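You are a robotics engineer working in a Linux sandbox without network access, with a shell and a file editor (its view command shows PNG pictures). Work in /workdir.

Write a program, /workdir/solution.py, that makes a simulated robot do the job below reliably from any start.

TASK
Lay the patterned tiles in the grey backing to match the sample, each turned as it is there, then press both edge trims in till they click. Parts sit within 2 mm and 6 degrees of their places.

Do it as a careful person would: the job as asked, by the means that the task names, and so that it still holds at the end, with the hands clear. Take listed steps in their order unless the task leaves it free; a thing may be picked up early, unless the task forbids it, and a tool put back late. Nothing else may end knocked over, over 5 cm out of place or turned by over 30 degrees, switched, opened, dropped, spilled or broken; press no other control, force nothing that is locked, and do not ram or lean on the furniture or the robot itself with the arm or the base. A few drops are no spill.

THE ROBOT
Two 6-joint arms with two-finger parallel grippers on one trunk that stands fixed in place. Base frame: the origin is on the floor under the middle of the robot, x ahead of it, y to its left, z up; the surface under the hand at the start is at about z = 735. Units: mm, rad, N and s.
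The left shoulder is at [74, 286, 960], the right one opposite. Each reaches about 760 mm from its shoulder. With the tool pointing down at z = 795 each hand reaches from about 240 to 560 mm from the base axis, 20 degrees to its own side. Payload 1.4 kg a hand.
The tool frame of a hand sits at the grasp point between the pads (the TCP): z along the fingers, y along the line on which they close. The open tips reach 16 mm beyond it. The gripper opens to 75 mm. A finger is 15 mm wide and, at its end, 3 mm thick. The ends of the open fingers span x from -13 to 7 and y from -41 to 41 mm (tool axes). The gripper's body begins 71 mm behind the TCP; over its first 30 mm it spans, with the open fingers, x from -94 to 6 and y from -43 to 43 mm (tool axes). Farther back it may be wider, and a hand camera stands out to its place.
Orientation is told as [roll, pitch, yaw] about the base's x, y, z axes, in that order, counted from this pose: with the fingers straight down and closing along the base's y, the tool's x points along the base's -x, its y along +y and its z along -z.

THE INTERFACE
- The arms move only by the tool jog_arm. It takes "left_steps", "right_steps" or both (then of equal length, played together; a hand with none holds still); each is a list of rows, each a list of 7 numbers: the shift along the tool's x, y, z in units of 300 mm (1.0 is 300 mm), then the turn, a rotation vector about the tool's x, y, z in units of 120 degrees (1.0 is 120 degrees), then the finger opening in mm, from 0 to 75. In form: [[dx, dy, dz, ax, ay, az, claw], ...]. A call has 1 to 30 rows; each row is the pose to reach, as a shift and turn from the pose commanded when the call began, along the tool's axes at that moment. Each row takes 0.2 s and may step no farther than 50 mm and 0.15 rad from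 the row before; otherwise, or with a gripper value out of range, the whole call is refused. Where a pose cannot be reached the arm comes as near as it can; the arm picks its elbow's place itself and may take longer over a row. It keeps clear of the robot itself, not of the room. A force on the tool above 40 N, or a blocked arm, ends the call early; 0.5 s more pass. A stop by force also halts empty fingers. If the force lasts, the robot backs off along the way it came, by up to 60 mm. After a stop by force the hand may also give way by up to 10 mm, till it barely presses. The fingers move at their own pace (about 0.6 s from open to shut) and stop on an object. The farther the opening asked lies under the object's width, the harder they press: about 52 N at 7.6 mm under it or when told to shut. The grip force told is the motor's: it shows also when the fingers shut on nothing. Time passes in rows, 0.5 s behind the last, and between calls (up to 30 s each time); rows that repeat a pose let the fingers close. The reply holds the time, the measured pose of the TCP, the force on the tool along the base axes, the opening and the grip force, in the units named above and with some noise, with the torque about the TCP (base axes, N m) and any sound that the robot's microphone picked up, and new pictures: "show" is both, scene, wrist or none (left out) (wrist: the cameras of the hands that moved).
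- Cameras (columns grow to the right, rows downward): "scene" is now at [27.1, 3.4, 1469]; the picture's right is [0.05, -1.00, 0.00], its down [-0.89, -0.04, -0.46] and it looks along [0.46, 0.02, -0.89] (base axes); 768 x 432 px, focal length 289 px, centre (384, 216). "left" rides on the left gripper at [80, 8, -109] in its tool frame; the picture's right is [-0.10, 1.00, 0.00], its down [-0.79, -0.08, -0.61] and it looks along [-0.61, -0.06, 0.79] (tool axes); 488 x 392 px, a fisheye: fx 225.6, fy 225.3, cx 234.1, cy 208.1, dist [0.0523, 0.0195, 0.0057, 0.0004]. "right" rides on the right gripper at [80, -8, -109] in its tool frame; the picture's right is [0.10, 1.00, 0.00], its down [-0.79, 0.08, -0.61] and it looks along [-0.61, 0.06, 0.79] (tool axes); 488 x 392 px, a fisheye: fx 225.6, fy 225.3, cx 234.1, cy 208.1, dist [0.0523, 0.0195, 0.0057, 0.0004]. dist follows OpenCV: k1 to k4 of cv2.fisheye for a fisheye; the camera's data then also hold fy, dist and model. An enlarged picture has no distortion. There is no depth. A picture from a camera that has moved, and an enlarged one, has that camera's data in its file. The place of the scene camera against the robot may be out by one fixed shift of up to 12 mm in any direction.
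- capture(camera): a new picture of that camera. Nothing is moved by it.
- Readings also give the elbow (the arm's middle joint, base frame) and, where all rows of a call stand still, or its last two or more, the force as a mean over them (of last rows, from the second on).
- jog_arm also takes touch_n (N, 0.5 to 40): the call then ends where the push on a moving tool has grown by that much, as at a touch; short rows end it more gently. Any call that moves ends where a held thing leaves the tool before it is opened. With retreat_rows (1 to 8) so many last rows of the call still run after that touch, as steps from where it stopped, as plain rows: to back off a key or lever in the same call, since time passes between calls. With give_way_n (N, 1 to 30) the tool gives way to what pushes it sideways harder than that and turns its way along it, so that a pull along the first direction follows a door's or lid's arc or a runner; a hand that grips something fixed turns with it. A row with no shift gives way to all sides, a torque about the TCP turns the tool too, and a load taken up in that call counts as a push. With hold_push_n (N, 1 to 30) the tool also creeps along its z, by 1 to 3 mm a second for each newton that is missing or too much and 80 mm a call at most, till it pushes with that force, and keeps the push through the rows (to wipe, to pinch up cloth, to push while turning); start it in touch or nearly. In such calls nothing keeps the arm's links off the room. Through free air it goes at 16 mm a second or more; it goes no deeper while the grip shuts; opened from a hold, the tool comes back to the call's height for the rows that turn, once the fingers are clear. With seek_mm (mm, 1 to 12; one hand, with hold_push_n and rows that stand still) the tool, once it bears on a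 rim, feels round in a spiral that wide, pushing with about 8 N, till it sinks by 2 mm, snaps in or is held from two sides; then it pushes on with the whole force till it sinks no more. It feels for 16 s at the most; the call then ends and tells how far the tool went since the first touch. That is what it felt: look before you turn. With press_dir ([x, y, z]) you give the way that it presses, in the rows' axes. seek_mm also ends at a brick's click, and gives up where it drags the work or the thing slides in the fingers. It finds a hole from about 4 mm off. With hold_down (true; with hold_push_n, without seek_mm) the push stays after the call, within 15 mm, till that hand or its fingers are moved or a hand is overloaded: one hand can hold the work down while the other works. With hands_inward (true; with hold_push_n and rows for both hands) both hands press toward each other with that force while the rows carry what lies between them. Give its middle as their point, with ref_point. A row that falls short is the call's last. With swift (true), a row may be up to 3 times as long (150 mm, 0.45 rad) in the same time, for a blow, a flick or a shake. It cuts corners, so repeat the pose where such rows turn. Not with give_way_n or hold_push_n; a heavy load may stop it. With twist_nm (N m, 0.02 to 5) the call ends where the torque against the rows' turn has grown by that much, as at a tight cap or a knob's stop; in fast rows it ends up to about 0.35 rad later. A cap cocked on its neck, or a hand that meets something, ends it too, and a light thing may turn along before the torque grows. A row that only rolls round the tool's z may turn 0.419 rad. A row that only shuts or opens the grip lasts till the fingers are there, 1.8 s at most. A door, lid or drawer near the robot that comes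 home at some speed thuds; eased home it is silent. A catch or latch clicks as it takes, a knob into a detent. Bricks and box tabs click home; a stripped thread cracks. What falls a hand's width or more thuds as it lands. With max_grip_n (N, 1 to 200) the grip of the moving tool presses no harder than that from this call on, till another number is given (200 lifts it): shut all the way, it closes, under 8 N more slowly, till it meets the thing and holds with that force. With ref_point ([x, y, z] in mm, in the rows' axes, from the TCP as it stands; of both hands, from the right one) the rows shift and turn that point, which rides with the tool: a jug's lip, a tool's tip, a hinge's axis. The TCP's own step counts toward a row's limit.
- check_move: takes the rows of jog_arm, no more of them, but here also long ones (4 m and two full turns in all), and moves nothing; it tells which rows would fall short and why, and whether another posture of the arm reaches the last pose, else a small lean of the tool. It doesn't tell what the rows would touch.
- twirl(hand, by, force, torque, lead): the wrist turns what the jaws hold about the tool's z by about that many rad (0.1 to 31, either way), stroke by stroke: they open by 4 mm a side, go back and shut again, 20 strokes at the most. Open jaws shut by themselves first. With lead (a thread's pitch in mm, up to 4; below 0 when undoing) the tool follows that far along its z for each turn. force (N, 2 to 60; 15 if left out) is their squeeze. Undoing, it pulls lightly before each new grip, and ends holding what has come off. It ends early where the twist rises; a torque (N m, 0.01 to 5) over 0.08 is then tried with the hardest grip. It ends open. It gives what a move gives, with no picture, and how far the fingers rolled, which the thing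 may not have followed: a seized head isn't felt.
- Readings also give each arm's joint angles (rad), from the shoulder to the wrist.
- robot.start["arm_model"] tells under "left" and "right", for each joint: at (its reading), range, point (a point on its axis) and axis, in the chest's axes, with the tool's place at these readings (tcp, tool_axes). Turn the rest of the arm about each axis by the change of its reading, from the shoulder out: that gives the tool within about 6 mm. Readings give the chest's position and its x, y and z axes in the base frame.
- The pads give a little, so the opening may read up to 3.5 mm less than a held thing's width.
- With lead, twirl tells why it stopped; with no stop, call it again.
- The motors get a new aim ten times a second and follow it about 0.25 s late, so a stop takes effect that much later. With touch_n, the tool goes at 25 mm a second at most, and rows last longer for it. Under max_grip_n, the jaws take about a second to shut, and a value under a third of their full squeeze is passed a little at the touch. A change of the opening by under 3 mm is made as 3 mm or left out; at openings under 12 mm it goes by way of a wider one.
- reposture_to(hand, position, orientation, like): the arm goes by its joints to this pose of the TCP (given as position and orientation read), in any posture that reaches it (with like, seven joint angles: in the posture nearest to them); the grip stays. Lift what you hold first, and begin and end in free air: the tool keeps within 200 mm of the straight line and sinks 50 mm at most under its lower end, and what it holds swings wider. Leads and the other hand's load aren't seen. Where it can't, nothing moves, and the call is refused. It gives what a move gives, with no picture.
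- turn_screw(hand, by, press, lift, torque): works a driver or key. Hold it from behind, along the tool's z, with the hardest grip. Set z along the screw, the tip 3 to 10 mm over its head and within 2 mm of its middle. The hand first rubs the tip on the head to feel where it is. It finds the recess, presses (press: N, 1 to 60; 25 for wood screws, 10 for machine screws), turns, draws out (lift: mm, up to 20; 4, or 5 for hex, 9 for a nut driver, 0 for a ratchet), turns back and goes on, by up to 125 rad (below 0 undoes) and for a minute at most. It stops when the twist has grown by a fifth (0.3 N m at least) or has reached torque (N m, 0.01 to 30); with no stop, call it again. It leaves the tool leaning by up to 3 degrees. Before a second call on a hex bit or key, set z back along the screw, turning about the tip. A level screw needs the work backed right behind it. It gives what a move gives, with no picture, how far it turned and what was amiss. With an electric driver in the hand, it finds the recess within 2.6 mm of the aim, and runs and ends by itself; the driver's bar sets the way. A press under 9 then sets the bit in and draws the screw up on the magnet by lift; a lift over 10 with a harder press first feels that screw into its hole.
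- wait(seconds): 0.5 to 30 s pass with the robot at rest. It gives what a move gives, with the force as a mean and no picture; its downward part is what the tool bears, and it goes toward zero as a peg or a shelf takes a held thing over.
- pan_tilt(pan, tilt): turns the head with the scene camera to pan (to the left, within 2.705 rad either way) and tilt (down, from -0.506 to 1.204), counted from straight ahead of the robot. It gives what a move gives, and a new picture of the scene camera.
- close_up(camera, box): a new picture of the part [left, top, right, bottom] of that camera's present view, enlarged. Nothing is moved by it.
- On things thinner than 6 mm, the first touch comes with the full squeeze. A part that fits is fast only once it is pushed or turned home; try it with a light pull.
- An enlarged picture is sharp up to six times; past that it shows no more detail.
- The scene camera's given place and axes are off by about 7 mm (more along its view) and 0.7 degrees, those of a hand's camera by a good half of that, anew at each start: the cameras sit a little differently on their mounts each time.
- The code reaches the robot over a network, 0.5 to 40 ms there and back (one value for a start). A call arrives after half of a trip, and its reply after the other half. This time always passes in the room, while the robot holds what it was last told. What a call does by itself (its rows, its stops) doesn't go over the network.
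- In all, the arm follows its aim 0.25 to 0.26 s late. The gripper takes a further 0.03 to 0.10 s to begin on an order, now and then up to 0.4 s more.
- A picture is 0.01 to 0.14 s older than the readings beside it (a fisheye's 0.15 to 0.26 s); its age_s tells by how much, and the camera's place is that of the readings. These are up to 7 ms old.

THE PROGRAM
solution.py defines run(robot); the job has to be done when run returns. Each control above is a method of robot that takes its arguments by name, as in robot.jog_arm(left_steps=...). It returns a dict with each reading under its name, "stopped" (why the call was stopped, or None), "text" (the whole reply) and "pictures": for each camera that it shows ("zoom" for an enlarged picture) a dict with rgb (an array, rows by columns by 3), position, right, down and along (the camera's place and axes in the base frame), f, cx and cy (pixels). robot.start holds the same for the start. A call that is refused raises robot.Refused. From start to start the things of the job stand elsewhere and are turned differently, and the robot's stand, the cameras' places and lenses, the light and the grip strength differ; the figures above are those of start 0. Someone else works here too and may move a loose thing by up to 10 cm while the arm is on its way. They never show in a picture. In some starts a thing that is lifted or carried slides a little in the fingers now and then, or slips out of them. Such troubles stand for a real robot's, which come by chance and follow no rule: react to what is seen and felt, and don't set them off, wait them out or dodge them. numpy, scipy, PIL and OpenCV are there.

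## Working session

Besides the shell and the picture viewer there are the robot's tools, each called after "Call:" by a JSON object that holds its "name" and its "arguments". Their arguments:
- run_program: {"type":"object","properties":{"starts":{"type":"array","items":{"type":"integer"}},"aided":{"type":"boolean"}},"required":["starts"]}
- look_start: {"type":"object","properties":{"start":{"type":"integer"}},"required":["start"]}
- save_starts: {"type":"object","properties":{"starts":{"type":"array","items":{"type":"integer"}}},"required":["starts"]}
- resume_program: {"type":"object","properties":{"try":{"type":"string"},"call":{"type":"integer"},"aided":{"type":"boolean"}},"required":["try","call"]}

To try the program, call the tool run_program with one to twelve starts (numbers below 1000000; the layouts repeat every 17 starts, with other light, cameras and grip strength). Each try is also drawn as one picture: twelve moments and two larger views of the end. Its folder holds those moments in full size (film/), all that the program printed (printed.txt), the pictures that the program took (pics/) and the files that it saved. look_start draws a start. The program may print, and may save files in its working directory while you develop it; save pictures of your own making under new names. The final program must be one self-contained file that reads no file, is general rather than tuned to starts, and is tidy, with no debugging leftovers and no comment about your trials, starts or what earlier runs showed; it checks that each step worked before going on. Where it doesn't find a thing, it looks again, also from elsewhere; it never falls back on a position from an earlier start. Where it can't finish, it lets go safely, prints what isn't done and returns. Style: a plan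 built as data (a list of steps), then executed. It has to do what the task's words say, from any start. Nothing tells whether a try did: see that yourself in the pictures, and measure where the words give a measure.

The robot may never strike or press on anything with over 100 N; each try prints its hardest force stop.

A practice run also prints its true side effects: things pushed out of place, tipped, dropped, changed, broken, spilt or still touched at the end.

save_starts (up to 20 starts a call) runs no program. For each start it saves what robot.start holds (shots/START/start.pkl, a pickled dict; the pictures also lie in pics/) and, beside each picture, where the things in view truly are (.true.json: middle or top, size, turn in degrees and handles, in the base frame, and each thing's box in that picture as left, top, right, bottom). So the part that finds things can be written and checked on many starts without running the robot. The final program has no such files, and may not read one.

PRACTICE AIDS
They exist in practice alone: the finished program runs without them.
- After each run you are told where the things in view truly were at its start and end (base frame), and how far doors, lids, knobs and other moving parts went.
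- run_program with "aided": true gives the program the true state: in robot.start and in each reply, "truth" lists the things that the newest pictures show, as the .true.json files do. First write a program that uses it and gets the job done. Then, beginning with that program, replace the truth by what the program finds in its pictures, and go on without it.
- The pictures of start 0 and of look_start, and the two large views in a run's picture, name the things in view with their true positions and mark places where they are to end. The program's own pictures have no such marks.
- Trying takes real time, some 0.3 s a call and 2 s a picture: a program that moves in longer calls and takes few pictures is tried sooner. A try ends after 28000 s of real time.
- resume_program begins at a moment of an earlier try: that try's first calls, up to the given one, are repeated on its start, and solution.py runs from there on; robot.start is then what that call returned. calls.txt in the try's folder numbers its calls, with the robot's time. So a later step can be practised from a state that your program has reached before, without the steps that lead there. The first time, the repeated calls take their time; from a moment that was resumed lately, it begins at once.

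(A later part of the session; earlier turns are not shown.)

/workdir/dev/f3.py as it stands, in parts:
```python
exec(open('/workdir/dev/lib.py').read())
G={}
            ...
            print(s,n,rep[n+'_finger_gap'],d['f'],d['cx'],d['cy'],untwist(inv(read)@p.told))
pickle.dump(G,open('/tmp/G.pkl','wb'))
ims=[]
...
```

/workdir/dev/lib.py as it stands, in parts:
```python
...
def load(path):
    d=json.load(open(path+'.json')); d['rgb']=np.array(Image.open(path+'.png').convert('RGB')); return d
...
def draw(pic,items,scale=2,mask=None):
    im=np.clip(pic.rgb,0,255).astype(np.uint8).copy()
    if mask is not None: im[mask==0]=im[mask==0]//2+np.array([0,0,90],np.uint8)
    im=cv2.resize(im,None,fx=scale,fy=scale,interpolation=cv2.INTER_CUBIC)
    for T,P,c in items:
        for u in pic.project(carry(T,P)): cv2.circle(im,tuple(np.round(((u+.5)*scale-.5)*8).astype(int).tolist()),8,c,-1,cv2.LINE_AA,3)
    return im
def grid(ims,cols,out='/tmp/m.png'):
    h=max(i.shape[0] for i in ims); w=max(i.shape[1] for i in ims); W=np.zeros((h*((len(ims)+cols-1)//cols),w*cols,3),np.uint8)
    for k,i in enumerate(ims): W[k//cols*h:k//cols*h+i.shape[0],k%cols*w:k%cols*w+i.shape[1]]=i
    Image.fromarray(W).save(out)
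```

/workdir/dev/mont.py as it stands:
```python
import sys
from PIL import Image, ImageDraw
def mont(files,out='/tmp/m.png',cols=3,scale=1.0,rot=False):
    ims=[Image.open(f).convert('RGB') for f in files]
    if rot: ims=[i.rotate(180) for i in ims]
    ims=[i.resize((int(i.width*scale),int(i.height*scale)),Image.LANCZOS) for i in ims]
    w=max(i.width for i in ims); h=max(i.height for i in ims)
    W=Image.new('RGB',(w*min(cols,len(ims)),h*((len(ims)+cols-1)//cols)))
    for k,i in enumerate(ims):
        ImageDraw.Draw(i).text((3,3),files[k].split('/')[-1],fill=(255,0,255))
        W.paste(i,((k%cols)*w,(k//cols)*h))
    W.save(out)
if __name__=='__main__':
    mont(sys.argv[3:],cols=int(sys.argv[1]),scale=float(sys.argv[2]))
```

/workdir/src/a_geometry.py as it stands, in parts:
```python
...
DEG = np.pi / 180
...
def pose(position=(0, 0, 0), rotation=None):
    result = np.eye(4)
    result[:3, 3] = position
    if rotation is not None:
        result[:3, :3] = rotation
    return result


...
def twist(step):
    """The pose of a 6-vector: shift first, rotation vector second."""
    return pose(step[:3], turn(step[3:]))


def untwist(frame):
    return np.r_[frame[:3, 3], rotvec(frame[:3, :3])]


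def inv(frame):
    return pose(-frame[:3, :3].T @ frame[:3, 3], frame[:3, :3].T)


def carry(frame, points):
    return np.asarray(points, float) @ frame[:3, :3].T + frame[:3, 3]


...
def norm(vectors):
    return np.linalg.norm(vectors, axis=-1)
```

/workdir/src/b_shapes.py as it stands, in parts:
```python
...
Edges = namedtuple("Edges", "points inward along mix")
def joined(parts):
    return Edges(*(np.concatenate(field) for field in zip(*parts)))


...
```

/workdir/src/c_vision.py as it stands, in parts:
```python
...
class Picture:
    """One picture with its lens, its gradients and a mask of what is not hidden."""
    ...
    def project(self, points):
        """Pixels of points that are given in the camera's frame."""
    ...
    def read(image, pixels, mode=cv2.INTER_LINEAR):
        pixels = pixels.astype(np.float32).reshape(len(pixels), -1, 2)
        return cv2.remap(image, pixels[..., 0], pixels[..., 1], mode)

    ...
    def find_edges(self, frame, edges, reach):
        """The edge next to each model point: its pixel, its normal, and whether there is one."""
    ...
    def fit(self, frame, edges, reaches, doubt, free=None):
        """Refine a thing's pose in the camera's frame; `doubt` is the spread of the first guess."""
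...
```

View /tmp/m.png

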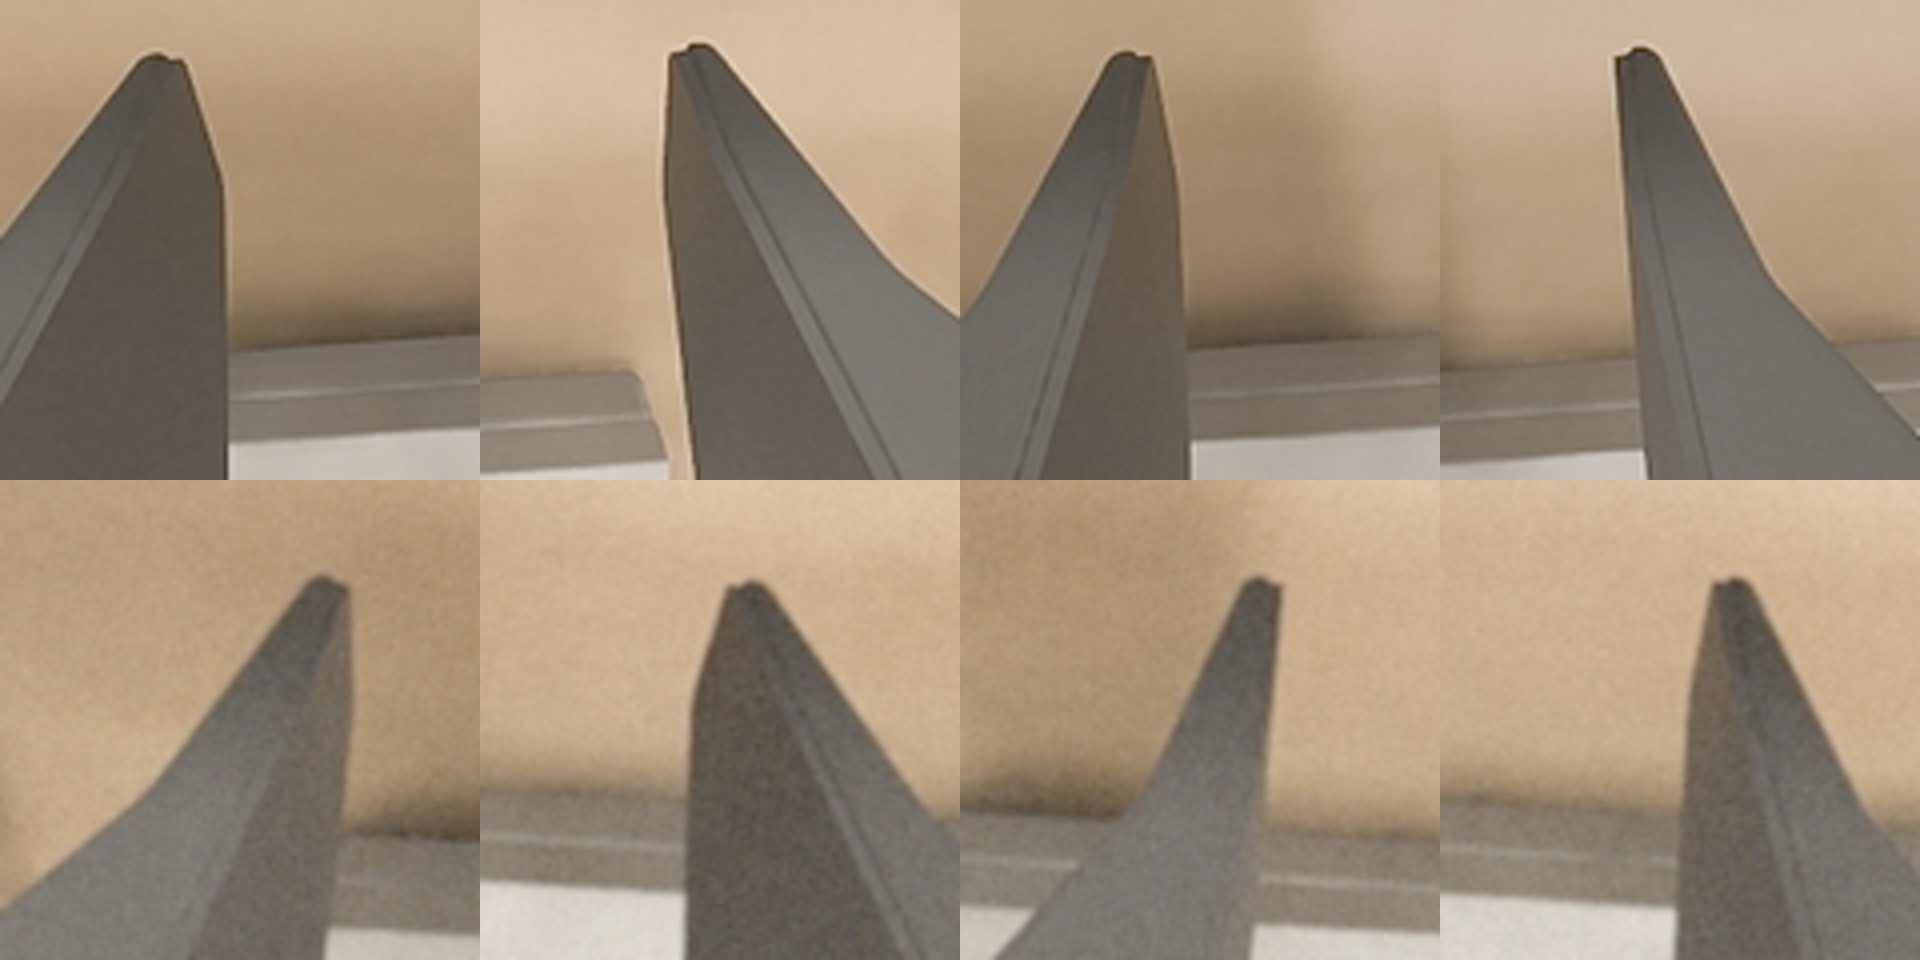

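```bash
cd /workdir; cat > dev/f4.py <<'EOF'
exec(open('/workdir/dev/lib.py').read())
from scipy.optimize import least_squares
G=pickle.load(open('/tmp/G.pkl','rb'))
# vertices of +y finger relative to the pad plane: outer far C, outer kink B, outer tip A, apex a1,a2, pad corner D, pad kink E, back F
V0=np.array([(7,16,-18),(7,5.5,-1),(7,2.2,14.5),(6.5,0,15.5),(-3,0,16),(-25,0,-6)],float)
def edges(V,g):
    C,B,A,D,E,F=V; parts=[]
    for sg in(1,-1):
        def seg(a,b,inw,n,lo=.08,hi=.92):
            m=lambda p:np.array([p[0],sg*(p[1]+g/2),p[2]])
            a,b=m(a),m(b); t=np.linspace(lo,hi,n)[:,None]; o=np.ones((n,1))
            return Edges(a+t*(b-a),o*np.array(inw)*[1,sg,1],o*(b-a)/norm(b-a),np.full(n,4))
        parts+=[seg(C,B,(0,-1,0),6,.4),seg(B,A,(0,-1,0),10),seg(D,E,(0,1,0),6,.15,.85),seg(E,F,(0,1,0),8,.08,.6),seg(np.array([7,V0y[0]-.25,16.]),np.array([7,V0y[0]+.25,16.]),(0,0,-1),3,0,1)]
    return joined(parts)
V0y=[.9]
keys=list(G); pics={k:[(round(g/25)*25,Picture(d)) for g,d,_ in G[k]] for k in keys}
Xn={k:pose(np.mean([x[:3,3] for _,_,x in G[k]],0),G[k][0][2][:3,:3]) for k in keys}
V=V0.copy(); dX={k:np.zeros(6) for k in keys}
# start: shift from search
for k in keys:
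    g,p=pics[k][0]; best=None
    for dx in np.arange(-9,10,3):
      for dy in np.arange(-6,7,3):
        r=p.fit(inv(Xn[k])@pose((dx,dy,0)),edges(V,g),(3,2,1,1),[6,6,6,.001,.001,.001])
        if best is None or r.count>best.count: best=r
    dX[k]=untwist(Xn[k]@best.frame); print(k,best.support,dX[k])
for reach in(1.5,1.2,1,.8,.6,.6):
    obs={}
    for k in keys:
        obs[k]=[p.find_edges(inv(Xn[k])@twist(dX[k]),edges(V,g),reach) for g,p in pics[k]]
    def res(x):
        W=x[:18].reshape(6,3); o=[]; V0y[0]=x[18]; eg={g:edges(W,g+x[19]) for g in(25,50,75)}
        for i,k in enumerate(keys):
            d=x[20+6*i:26+6*i]
            for (g,p),(t,n,f,sp) in zip(pics[k],obs[k]):
                o.append(np.sum((p.project(carry(inv(Xn[k])@twist(d),eg[g].points))-t)*n,1)*f/.3)
            o.append(d/[4,4,4,.008,.008,.008])
        o.append(((W-V0)/3).ravel()); o.append([(x[18]-.9)/.5,x[19]/.01])
        return np.concatenate(o)
    o=least_squares(res,np.r_[V.ravel(),V0y[0],0,np.concatenate([dX[k] for k in keys])],loss='soft_l1',x_scale='jac',max_nfev=15)
    V=o.x[:18].reshape(6,3); V0y[0]=o.x[18]
    for i,k in enumerate(keys): dX[k]=o.x[20+6*i:26+6*i]
    print(reach,np.median(abs(o.fun))*.3)
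print(V,V0y)
for k in keys:
    print(k,dX[k][:3],dX[k][3:]/DEG,'cam in tool',(inv(twist(dX[k]))@Xn[k])[:3,3])
    for g,p in pics[k]:
        r=p.fit(inv(Xn[k])@twist(dX[k]),edges(V,g),(1,.6),[6,6,6,.008,.008,.008]); print('    ',g,'%.2f'%r.support,untwist(inv(twist(dX[k]))@Xn[k]@r.frame)/np.repeat([1,DEG],3))
grid([draw(p,[(inv(Xn[k])@twist(dX[k]),edges(V,g).points,(255,0,0))],2)[300:700] for k in keys[::2] for g,p in pics[k][::2]],2)
EOF
python3 dev/f4.py
```

```text
(1, 'left') 0.803030303030303 [ 2.88  3.25 -4.23  0.    0.    0.  ]
(1, 'right') 0.7272727272727273 [ 4.09  0.77 -0.75 -0.    0.    0.  ]
(8, 'left') 0.7272727272727273 [ 2.23 -3.4  -0.08  0.    0.   -0.  ]
(8, 'right') 0.5 [-7.71  3.51  7.    0.    0.   -0.  ]
(11, 'left') 0.7272727272727273 [ 0.47 -0.   -4.23 -0.    0.    0.  ]
(11, 'right') 0.7424242424242424 [ 3.49  0.11 -1.73  0.    0.   -0.  ]
1.5 0.05084601754168927
1.2 0.05356457998940045
1 0.0054642257143826065
0.8 0.052336139823177974
0.6 0.022466389870440074
0.6 0.05028207498272908
[[  7.82  16.98 -23.66]
 [  7.93   6.69  -8.18]
 [  6.92   6.46  -3.44]
 [  6.92   0.05  13.28]
 [ -2.93   0.03  13.18]
 [-22.64   0.05  -8.36]] [np.float64(0.9185676151642889)]
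(1, 'left') [ 1.26  3.13 -2.03] [-0.14  0.11 -0.2 ] cam in tool [  79.25    5.9  -107.32]
     75 0.80 [ 0.22 -0.06  0.01 -0.12 -0.08 -0.09]
     50 0.74 [ 0.07 -0.01 -0.05 -0.04 -0.01 -0.03]
     25 0.77 [-0.02 -0.03  0.06 -0.12  0.07 -0.06]
(1, 'right') [2.53 0.77 1.57] [-0.2   0.55  0.07] cam in tool [  78.52   -8.43 -110.19]
     75 0.76 [0.15 0.03 0.05 0.07 0.01 0.01]
     50 0.73 [ 0.05  0.03  0.02  0.11 -0.01  0.02]
     25 0.79 [-0.02  0.02 -0.03  0.14 -0.04  0.01]
(8, 'left') [ 0.57 -3.38  2.42] [ 0.19 -0.07  0.12] cam in tool [  79.22   11.3  -112.5 ]
     75 0.75 [ 0.14 -0.03  0.03 -0.07  0.03 -0.04]
     50 0.74 [ 0.04 -0.04  0.03 -0.14  0.   -0.03]
     25 0.74 [-0.09 -0.05  0.14 -0.11  0.01 -0.04]
(8, 'right') [-9.61  4.27 11.83] [-0.21 -2.83  0.46] cam in tool [  81.55  -12.26 -123.25]
     75 0.77 [-0.11  0.03  0.06  0.06 -0.03  0.03]
     50 0.83 [-0.16  0.1   0.23  0.19  0.03  0.1 ]
     25 0.83 [-0.13  0.04  0.14  0.16  0.16  0.12]
(11, 'left') [-1.31  0.12 -1.93] [ 0.01 -0.81  0.51] cam in tool [  79.21    7.23 -109.1 ]
     75 0.79 [ 0.22 -0.02  0.01 -0.07  0.04 -0.02]
     50 0.74 [ 0.11 -0.04  0.02 -0.11  0.04 -0.04]
     25 0.74 [-0.02 -0.05  0.18 -0.14 -0.   -0.08]
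(11, 'right') [1.89 0.12 0.7 ] [ 0.21  0.81 -0.22] cam in tool [  79.99   -8.62 -109.26]
     75 0.74 [ 0.22  0.04  0.01  0.12 -0.02  0.02]
     50 0.76 [ 0.1   0.04  0.03  0.13 -0.01  0.02]
     25 0.80 [-0.    0.03  0.1   0.09 -0.01  0.06]
```

View /tmp/m.png

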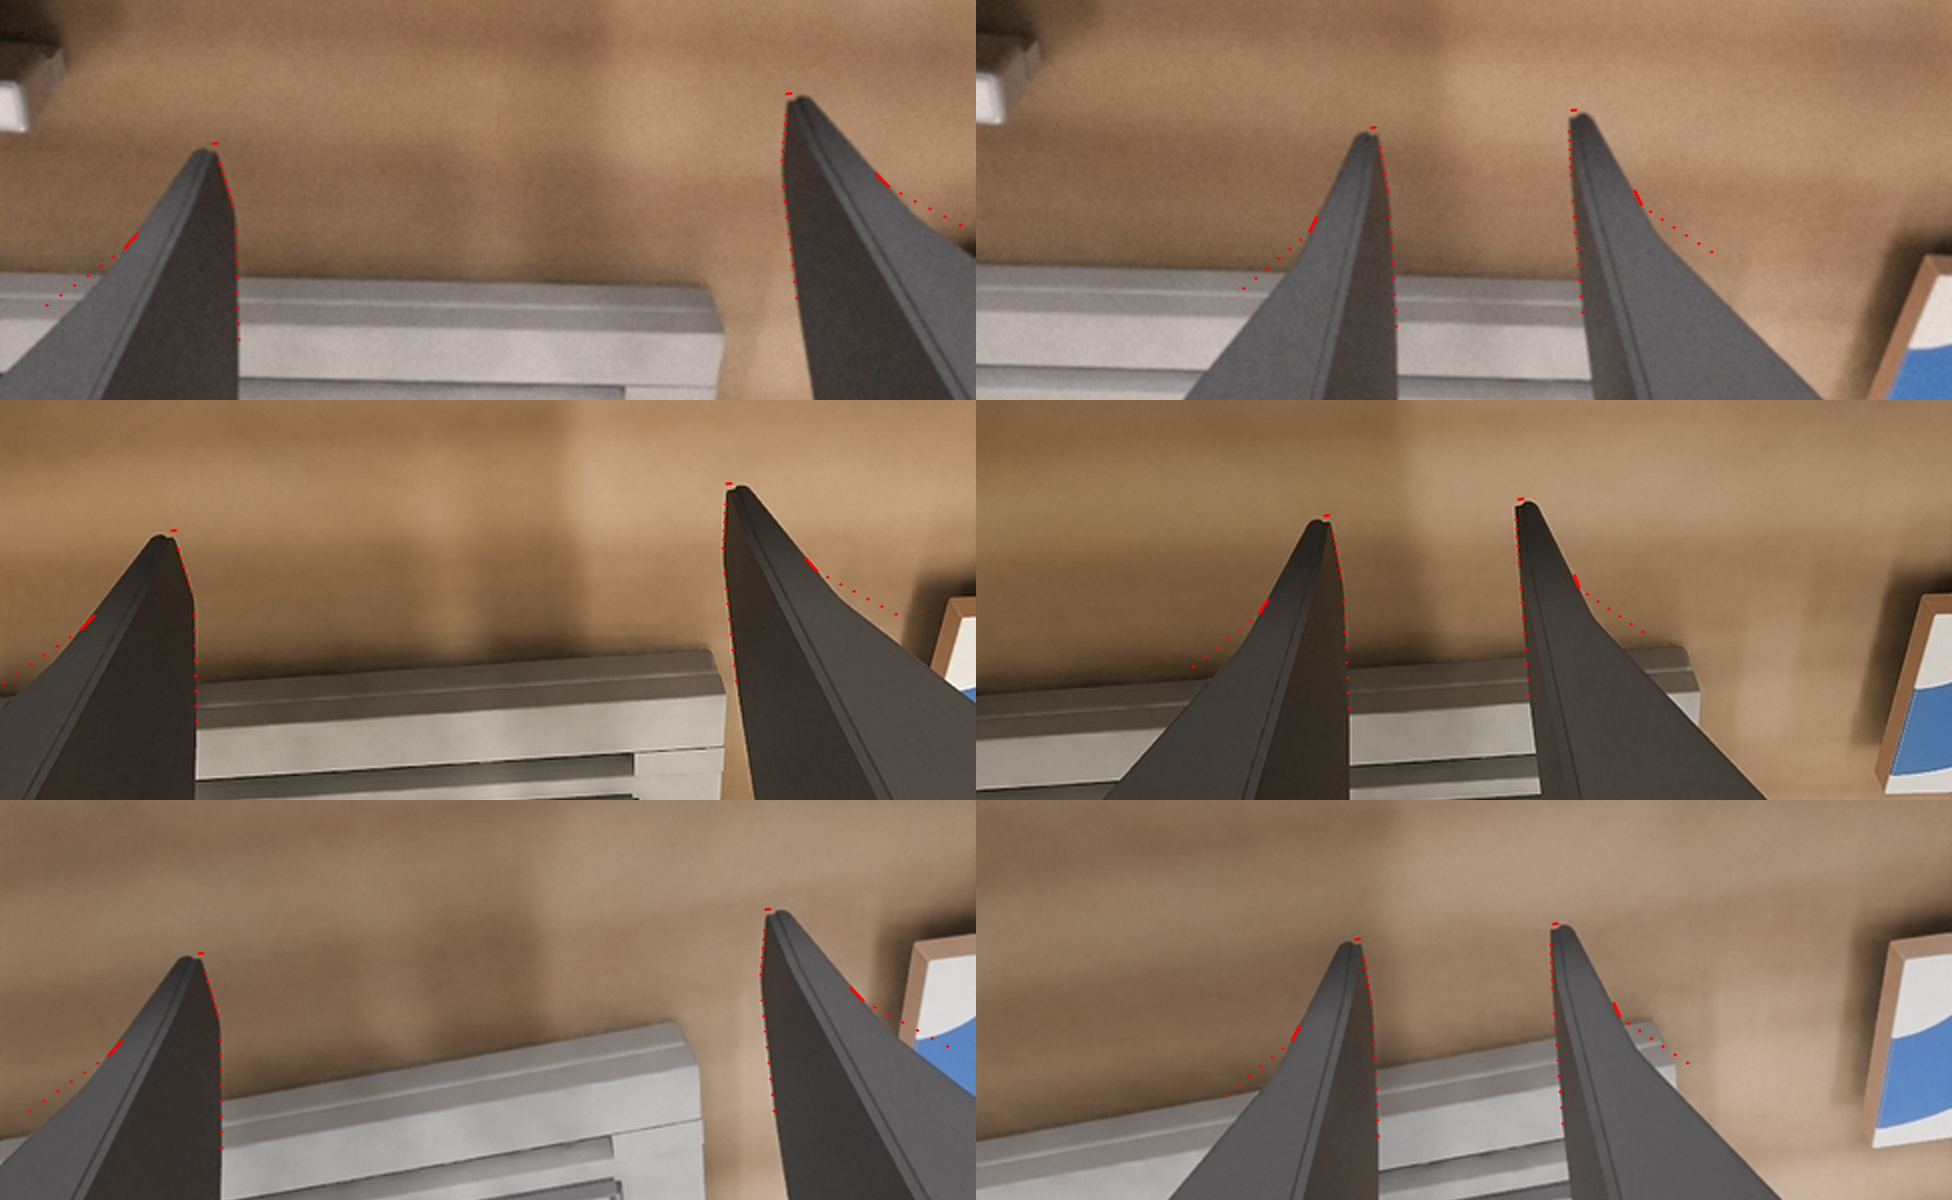

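```bash
cd /workdir; cat > dev/f4.py <<'EOF'
exec(open('/workdir/dev/lib.py').read())
from scipy.optimize import least_squares
G=pickle.load(open('/tmp/G.pkl','rb'))
# segments: outer A-B, outer2 B2-C, pad end D-E, pad back E2-F, apex
V0=np.array([(7,3.2,14),(7,6.6,-6),(7,9,-14),(7,14,-24),(5,0,15.7),(-1.5,0,15.7),(-5,0,13.7),(-15,0,2.8),(7,1.7,16),(7,2.1,16)],float)
S=np.array([(1,1,.01),(1,1,.01),(1,1,.01),(1,1,.01),(.01,.3,1),(.01,.3,1),(.01,.3,2),(.01,.3,2),(.01,.01,.01),(.01,.01,.01)])
INW=[(0,-1,0),(0,-1,0),(0,1,0),(0,1,0),(0,0,-1)]; N=[10,5,6,6,3]
def edges(V,g):
    parts=[]
    for sg in(1,-1):
        for a,b,inw,n in zip(V[::2],V[1::2],INW,N):
            m=lambda p:np.array([p[0],sg*(p[1]+g/2),p[2]])
            a,b=m(a),m(b); t=np.linspace(0,1,n)[:,None]; o=np.ones((n,1))
            parts.append(Edges(a+t*(b-a),o*np.array(inw)*[1,sg,1],o*(b-a)/norm(b-a),np.full(n,4)))
    return joined(parts)
keys=list(G); pics={k:[(round(g/25)*25,Picture(d)) for g,d,_ in G[k]] for k in keys}
Xn={k:pose(np.mean([x[:3,3] for _,_,x in G[k]],0),G[k][0][2][:3,:3]) for k in keys}
V=V0.copy(); dX={k:np.zeros(6) for k in keys}
for k in keys:
    g,p=pics[k][0]; best=None
    for dx in np.arange(-12,13,3):
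      for dy in np.arange(-6,7,3):
        r=p.fit(inv(Xn[k])@pose((dx,dy,0)),edges(V,g),(3,2,1,1),[6,6,6,.001,.001,.001])
        if best is None or r.count>best.count: best=r
    dX[k]=untwist(Xn[k]@best.frame); print(k,best.support,dX[k])
for reach in(2,1.5,1,.8,.6):
    obs={}
    for k in keys:
        obs[k]=[p.find_edges(inv(Xn[k])@twist(dX[k]),edges(V,g),reach) for g,p in pics[k]]
    def res(x):
        W=x[:30].reshape(10,3); o=[]; eg={g:edges(W,g) for g in(25,50,75)}
        for i,k in enumerate(keys):
            d=x[30+6*i:36+6*i]
            for (g,p),(t,n,f,sp) in zip(pics[k],obs[k]):
                o.append(np.sum((p.project(carry(inv(Xn[k])@twist(d),eg[g].points))-t)*n,1)*f/.3)
            o.append(d/[4,4,4,.004,.004,.004])
        o.append(((W-V0)/S).ravel())
        return np.concatenate(o)
    o=least_squares(res,np.r_[V.ravel(),np.concatenate([dX[k] for k in keys])],loss='soft_l1',x_scale='jac',max_nfev=15)
    V=o.x[:30].reshape(10,3)
    for i,k in enumerate(keys): dX[k]=o.x[30+6*i:36+6*i]
    print(reach,np.median(abs(o.fun))*.3)
print(V)
for k in keys:
    print(k,dX[k][:3],dX[k][3:]/DEG,'cam in tool',(inv(twist(dX[k]))@Xn[k])[:3,3])
    for g,p in pics[k]:
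        r=p.fit(inv(Xn[k])@twist(dX[k]),edges(V,g),(1,.6),[6,6,6,.008,.008,.008]); print('    ',g,'%.2f'%r.support,untwist(inv(twist(dX[k]))@Xn[k]@r.frame)/np.repeat([1,DEG],3))
grid([draw(p,[(inv(Xn[k])@twist(dX[k]),edges(V,g).points,(255,0,0))],2)[300:700] for k in keys[1::2] for g,p in pics[k][::2]],2)
EOF
python3 dev/f4.py
```

```text
(1, 'left') 0.8947368421052632 [ 2.2   3.21 -4.47  0.    0.   -0.  ]
(1, 'right') 0.9137931034482759 [ 3.43  0.8  -0.94 -0.    0.    0.  ]
(8, 'left') 0.9298245614035088 [ 1.59 -3.44 -0.24  0.   -0.   -0.  ]
(8, 'right') 0.5517241379310345 [-2.91  0.64 -0.39  0.    0.   -0.  ]
(11, 'left') 0.8103448275862069 [-0.19 -0.07 -4.02 -0.   -0.    0.  ]
(11, 'right') 0.8793103448275862 [ 2.78  0.18 -1.53  0.    0.   -0.  ]
2 0.060444182215209315
1.5 0.05607989908837652
1 0.054223943036322275
0.8 0.05183812320992004
0.6 0.05027620202663993
[[  7.16   3.08  14.  ]
 [  7.05   6.76  -6.  ]
 [  7.46   8.45 -14.  ]
 [  7.36  12.71 -24.  ]
 [  5.     0.05  15.77]
 [ -1.5    0.04  15.71]
 [ -5.     0.04  14.48]
 [-15.     0.03   3.27]
 [  7.     1.7   16.  ]
 [  7.     2.1   16.  ]]
(1, 'left') [ 2.14  3.12 -4.57] [-0.08  0.09 -0.23] cam in tool [  78.33    5.82 -104.81]
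     75 0.97 [-0.   -0.01 -0.01 -0.03  0.01 -0.03]
     50 1.00 [-0.   -0.01  0.01 -0.01  0.03 -0.03]
     25 1.00 [-0.01  0.    0.02  0.01 -0.01  0.  ]
(1, 'right') [ 3.36  0.77 -0.93] [-0.16  0.13  0.08] cam in tool [  76.87   -8.51 -108.26]
     75 1.00 [ 0.01  0.02 -0.02  0.03 -0.02  0.03]
     50 1.00 [-0.    0.02  0.01  0.04  0.01  0.07]
     25 0.98 [-0.01 -0.01  0.03  0.    0.    0.03]
(8, 'left') [ 1.47 -3.38 -0.06] [ 0.14 -0.03  0.08] cam in tool [  78.39   11.47 -109.95]
     75 0.95 [ 0.02 -0.02 -0.04 -0.02  0.03 -0.03]
     50 0.98 [-0.02 -0.01  0.02 -0.01  0.01 -0.02]
     25 0.97 [-0.05  0.    0.09  0.02 -0.02  0.01]
(8, 'right') [-4.8   2.79  5.27] [-1.15 -1.83  2.25] cam in tool [  78.75  -11.45 -115.27]
     75 0.42 [-0.5   0.33  0.97 -0.01  0.01 -0.04]
     50 0.45 [-0.48  0.14  1.19 -0.15  0.05 -0.01]
     25 0.45 [-0.88  0.48  1.03 -0.05 -0.01 -0.03]
(11, 'left') [-0.26  0.11 -4.41] [-0.04 -0.1   0.48] cam in tool [  79.49    7.39 -105.63]
     75 0.98 [ 0.01 -0.02 -0.03 -0.04 -0.05 -0.03]
     50 0.97 [-0.02 -0.01  0.03 -0.03 -0.01 -0.05]
     25 0.98 [ 0.    0.01  0.01  0.02 -0.01 -0.  ]
(11, 'right') [ 2.73  0.14 -1.86] [ 0.27  0.18 -0.18] cam in tool [  77.93   -8.79 -107.56]
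     75 0.97 [ 0.01  0.02 -0.02  0.03 -0.01  0.03]
     50 1.00 [-0.01  0.02  0.02  0.03  0.03  0.06]
     25 0.98 [ 0.02 -0.01 -0.03 -0.   -0.02  0.03]
```

View /tmp/m.png

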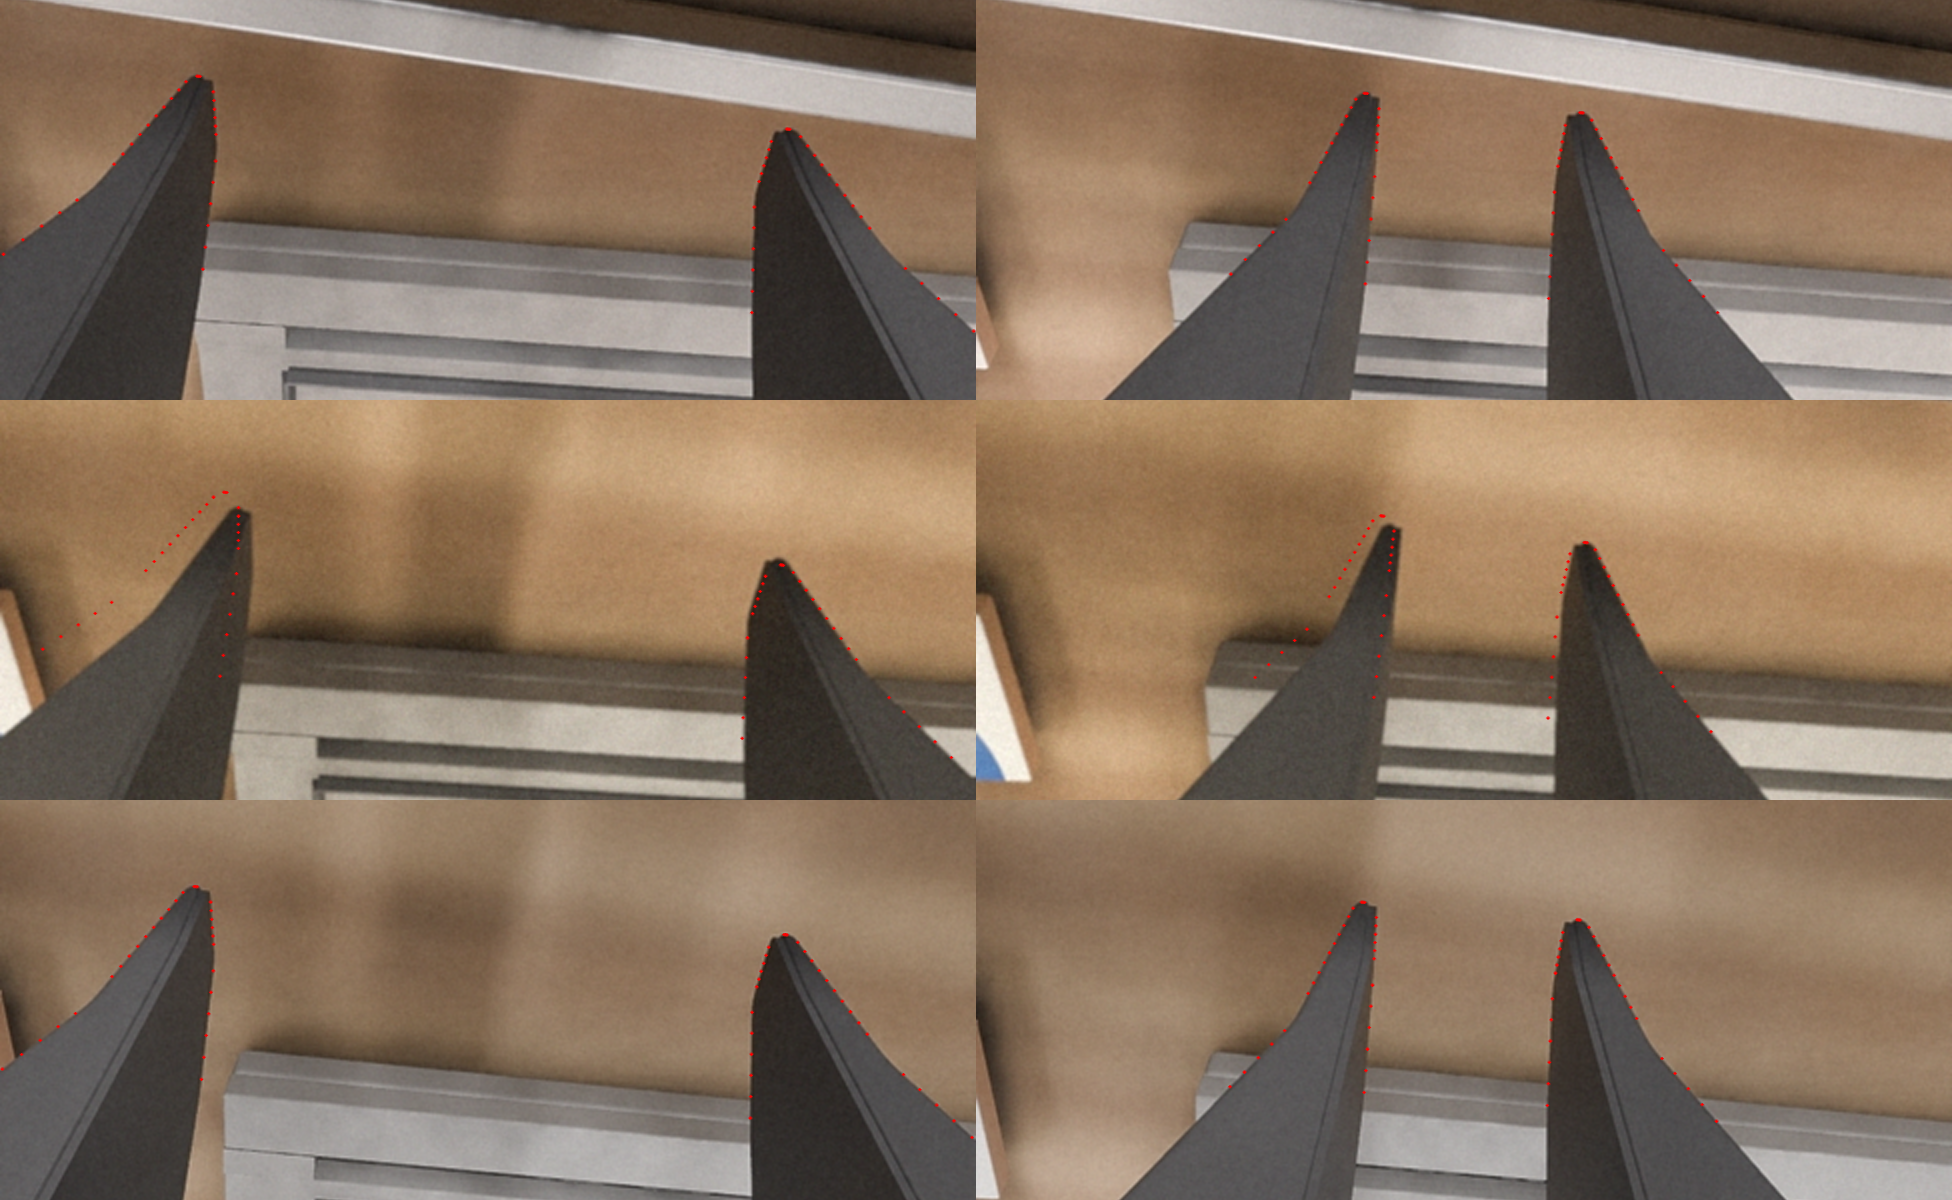

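```bash
cd /workdir; ls runs/003_start7/pics runs/004_start7/pics | tr '\n' ' '; python3 dev/mont.py 5 0.8 $(ls runs/003_start7/pics/*.png runs/004_start7/pics/*.png | grep -v scene | grep -v 000_ | head -30); python3 - <<'EOF'
import json
for t in json.load(open('/workdir/shots/7/pics/000_scene.true.json'))['things']:
    if 'tile' not in t['name'] or 'back' in t['name'] or 'sample' in t['name']: print(t)
EOF
```

```text
runs/003_start7/pics: 000_left.json 000_left.png 000_right.json 000_right.png 000_scene.json 000_scene.png 003_right.json 003_right.png 004_zoom.json 004_zoom.png 006_right.json 006_right.png 007_zoom.json 007_zoom.png 008_zoom.json 008_zoom.png 011_right.json 011_right.png 012_zoom.json 012_zoom.png 014_right.json 014_right.png 015_zoom.json 015_zoom.png 017_right.json 017_right.png 018_zoom.json 018_zoom.png 021_right.json 021_right.png 022_zoom.json 022_zoom.png 024_right.json 024_right.png 025_zoom.json 025_zoom.png 027_right.json 027_right.png 028_zoom.json 028_zoom.png  runs/004_start7/pics: 000_left.json 000_left.png 000_right.json 000_right.png 000_scene.json 000_scene.png 003_right.json 003_right.png 004_zoom.json 004_zoom.png 016_zoom.json 016_zoom.png 026_zoom.json 026_zoom.png 036_zoom.json 036_zoom.png 046_zoom.json 046_zoom.png 056_zoom.json 056_zoom.png 066_zoom.json 066_zoom.png 080_right.json 080_right.png 081_zoom.json 081_zoom.png 083_right.json 083_right.png 084_zoom.json 084_zoom.png 085_zoom.json 085_zoom.png 086_zoom.json 086_zoom.png 088_right.json 088_right.png 089_zoom.json 089_zoom.png 090_zoom.json 090_zoom.png 093_right.json 093_right.png 094_zoom.json 094_zoom.png 096_right.json 096_right.png 097_zoom.json 097_zoom.png 102_right.json 102_right.png 103_zoom.json 103_zoom.png 105_right.json 105_right.png 106_zoom.json 106_zoom.png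 107_left.json 107_left.png 108_zoom.json 108_zoom.png 110_left.json 110_left.png 111_zoom.json 111_zoom.png 112_zoom.json 112_zoom.png {'name': 'aluminium edge trim', 'centre': [545.0, -25.0, 757.0], 'size': [270.0, 11.0, 21.0], 'yaw': -90.0, 'tilt': 0, 'foot_top_z': [747.0, 768.0], 'box': [312, 175, 405, 193]}
{'name': 'aluminium edge trim', 'centre': [590.0, -25.0, 757.0], 'size': [270.0, 11.0, 21.0], 'yaw': -90.0, 'tilt': 0, 'foot_top_z': [747.0, 768.0], 'box': [312, 164, 402, 181]}
{'name': 'grey tile backing', 'centre': [415.0, -25.0, 758.0], 'size': [310.0, 164.0, 22.0], 'yaw': -90.0, 'tilt': 0, 'foot_top_z': [747.0, 769.0], 'box': [306, 190, 427, 261]}
{'name': 'orange work t-shirt', 'centre': [410.0, -654.0, 776.0], 'corners': [[415.0, -534.0, 742.0], [270.0, -612.0, 747.0], [396.0, -767.0, 764.0], [550.0, -655.0, 737.0]], 'top_z': 876.0, 'own_corners': [[274.0, -610.0, 737.0], [410.0, -636.0, 736.0], [324.0, -731.0, 738.0], [340.0, -575.0, 736.0]], 'lies_open': 0.13, 'neck': [549.0, -663.0, 744.0], 'box': [536, 152, 611, 238]}
{'name': 'tiling kit board', 'centre': [515.0, -25.0, 745.0], 'size': [760.0, 550.0, 20.0], 'yaw': -90.0, 'tilt': 0, 'foot_top_z': [735.0, 755.0], 'box': [215, 116, 520, 313]}
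```

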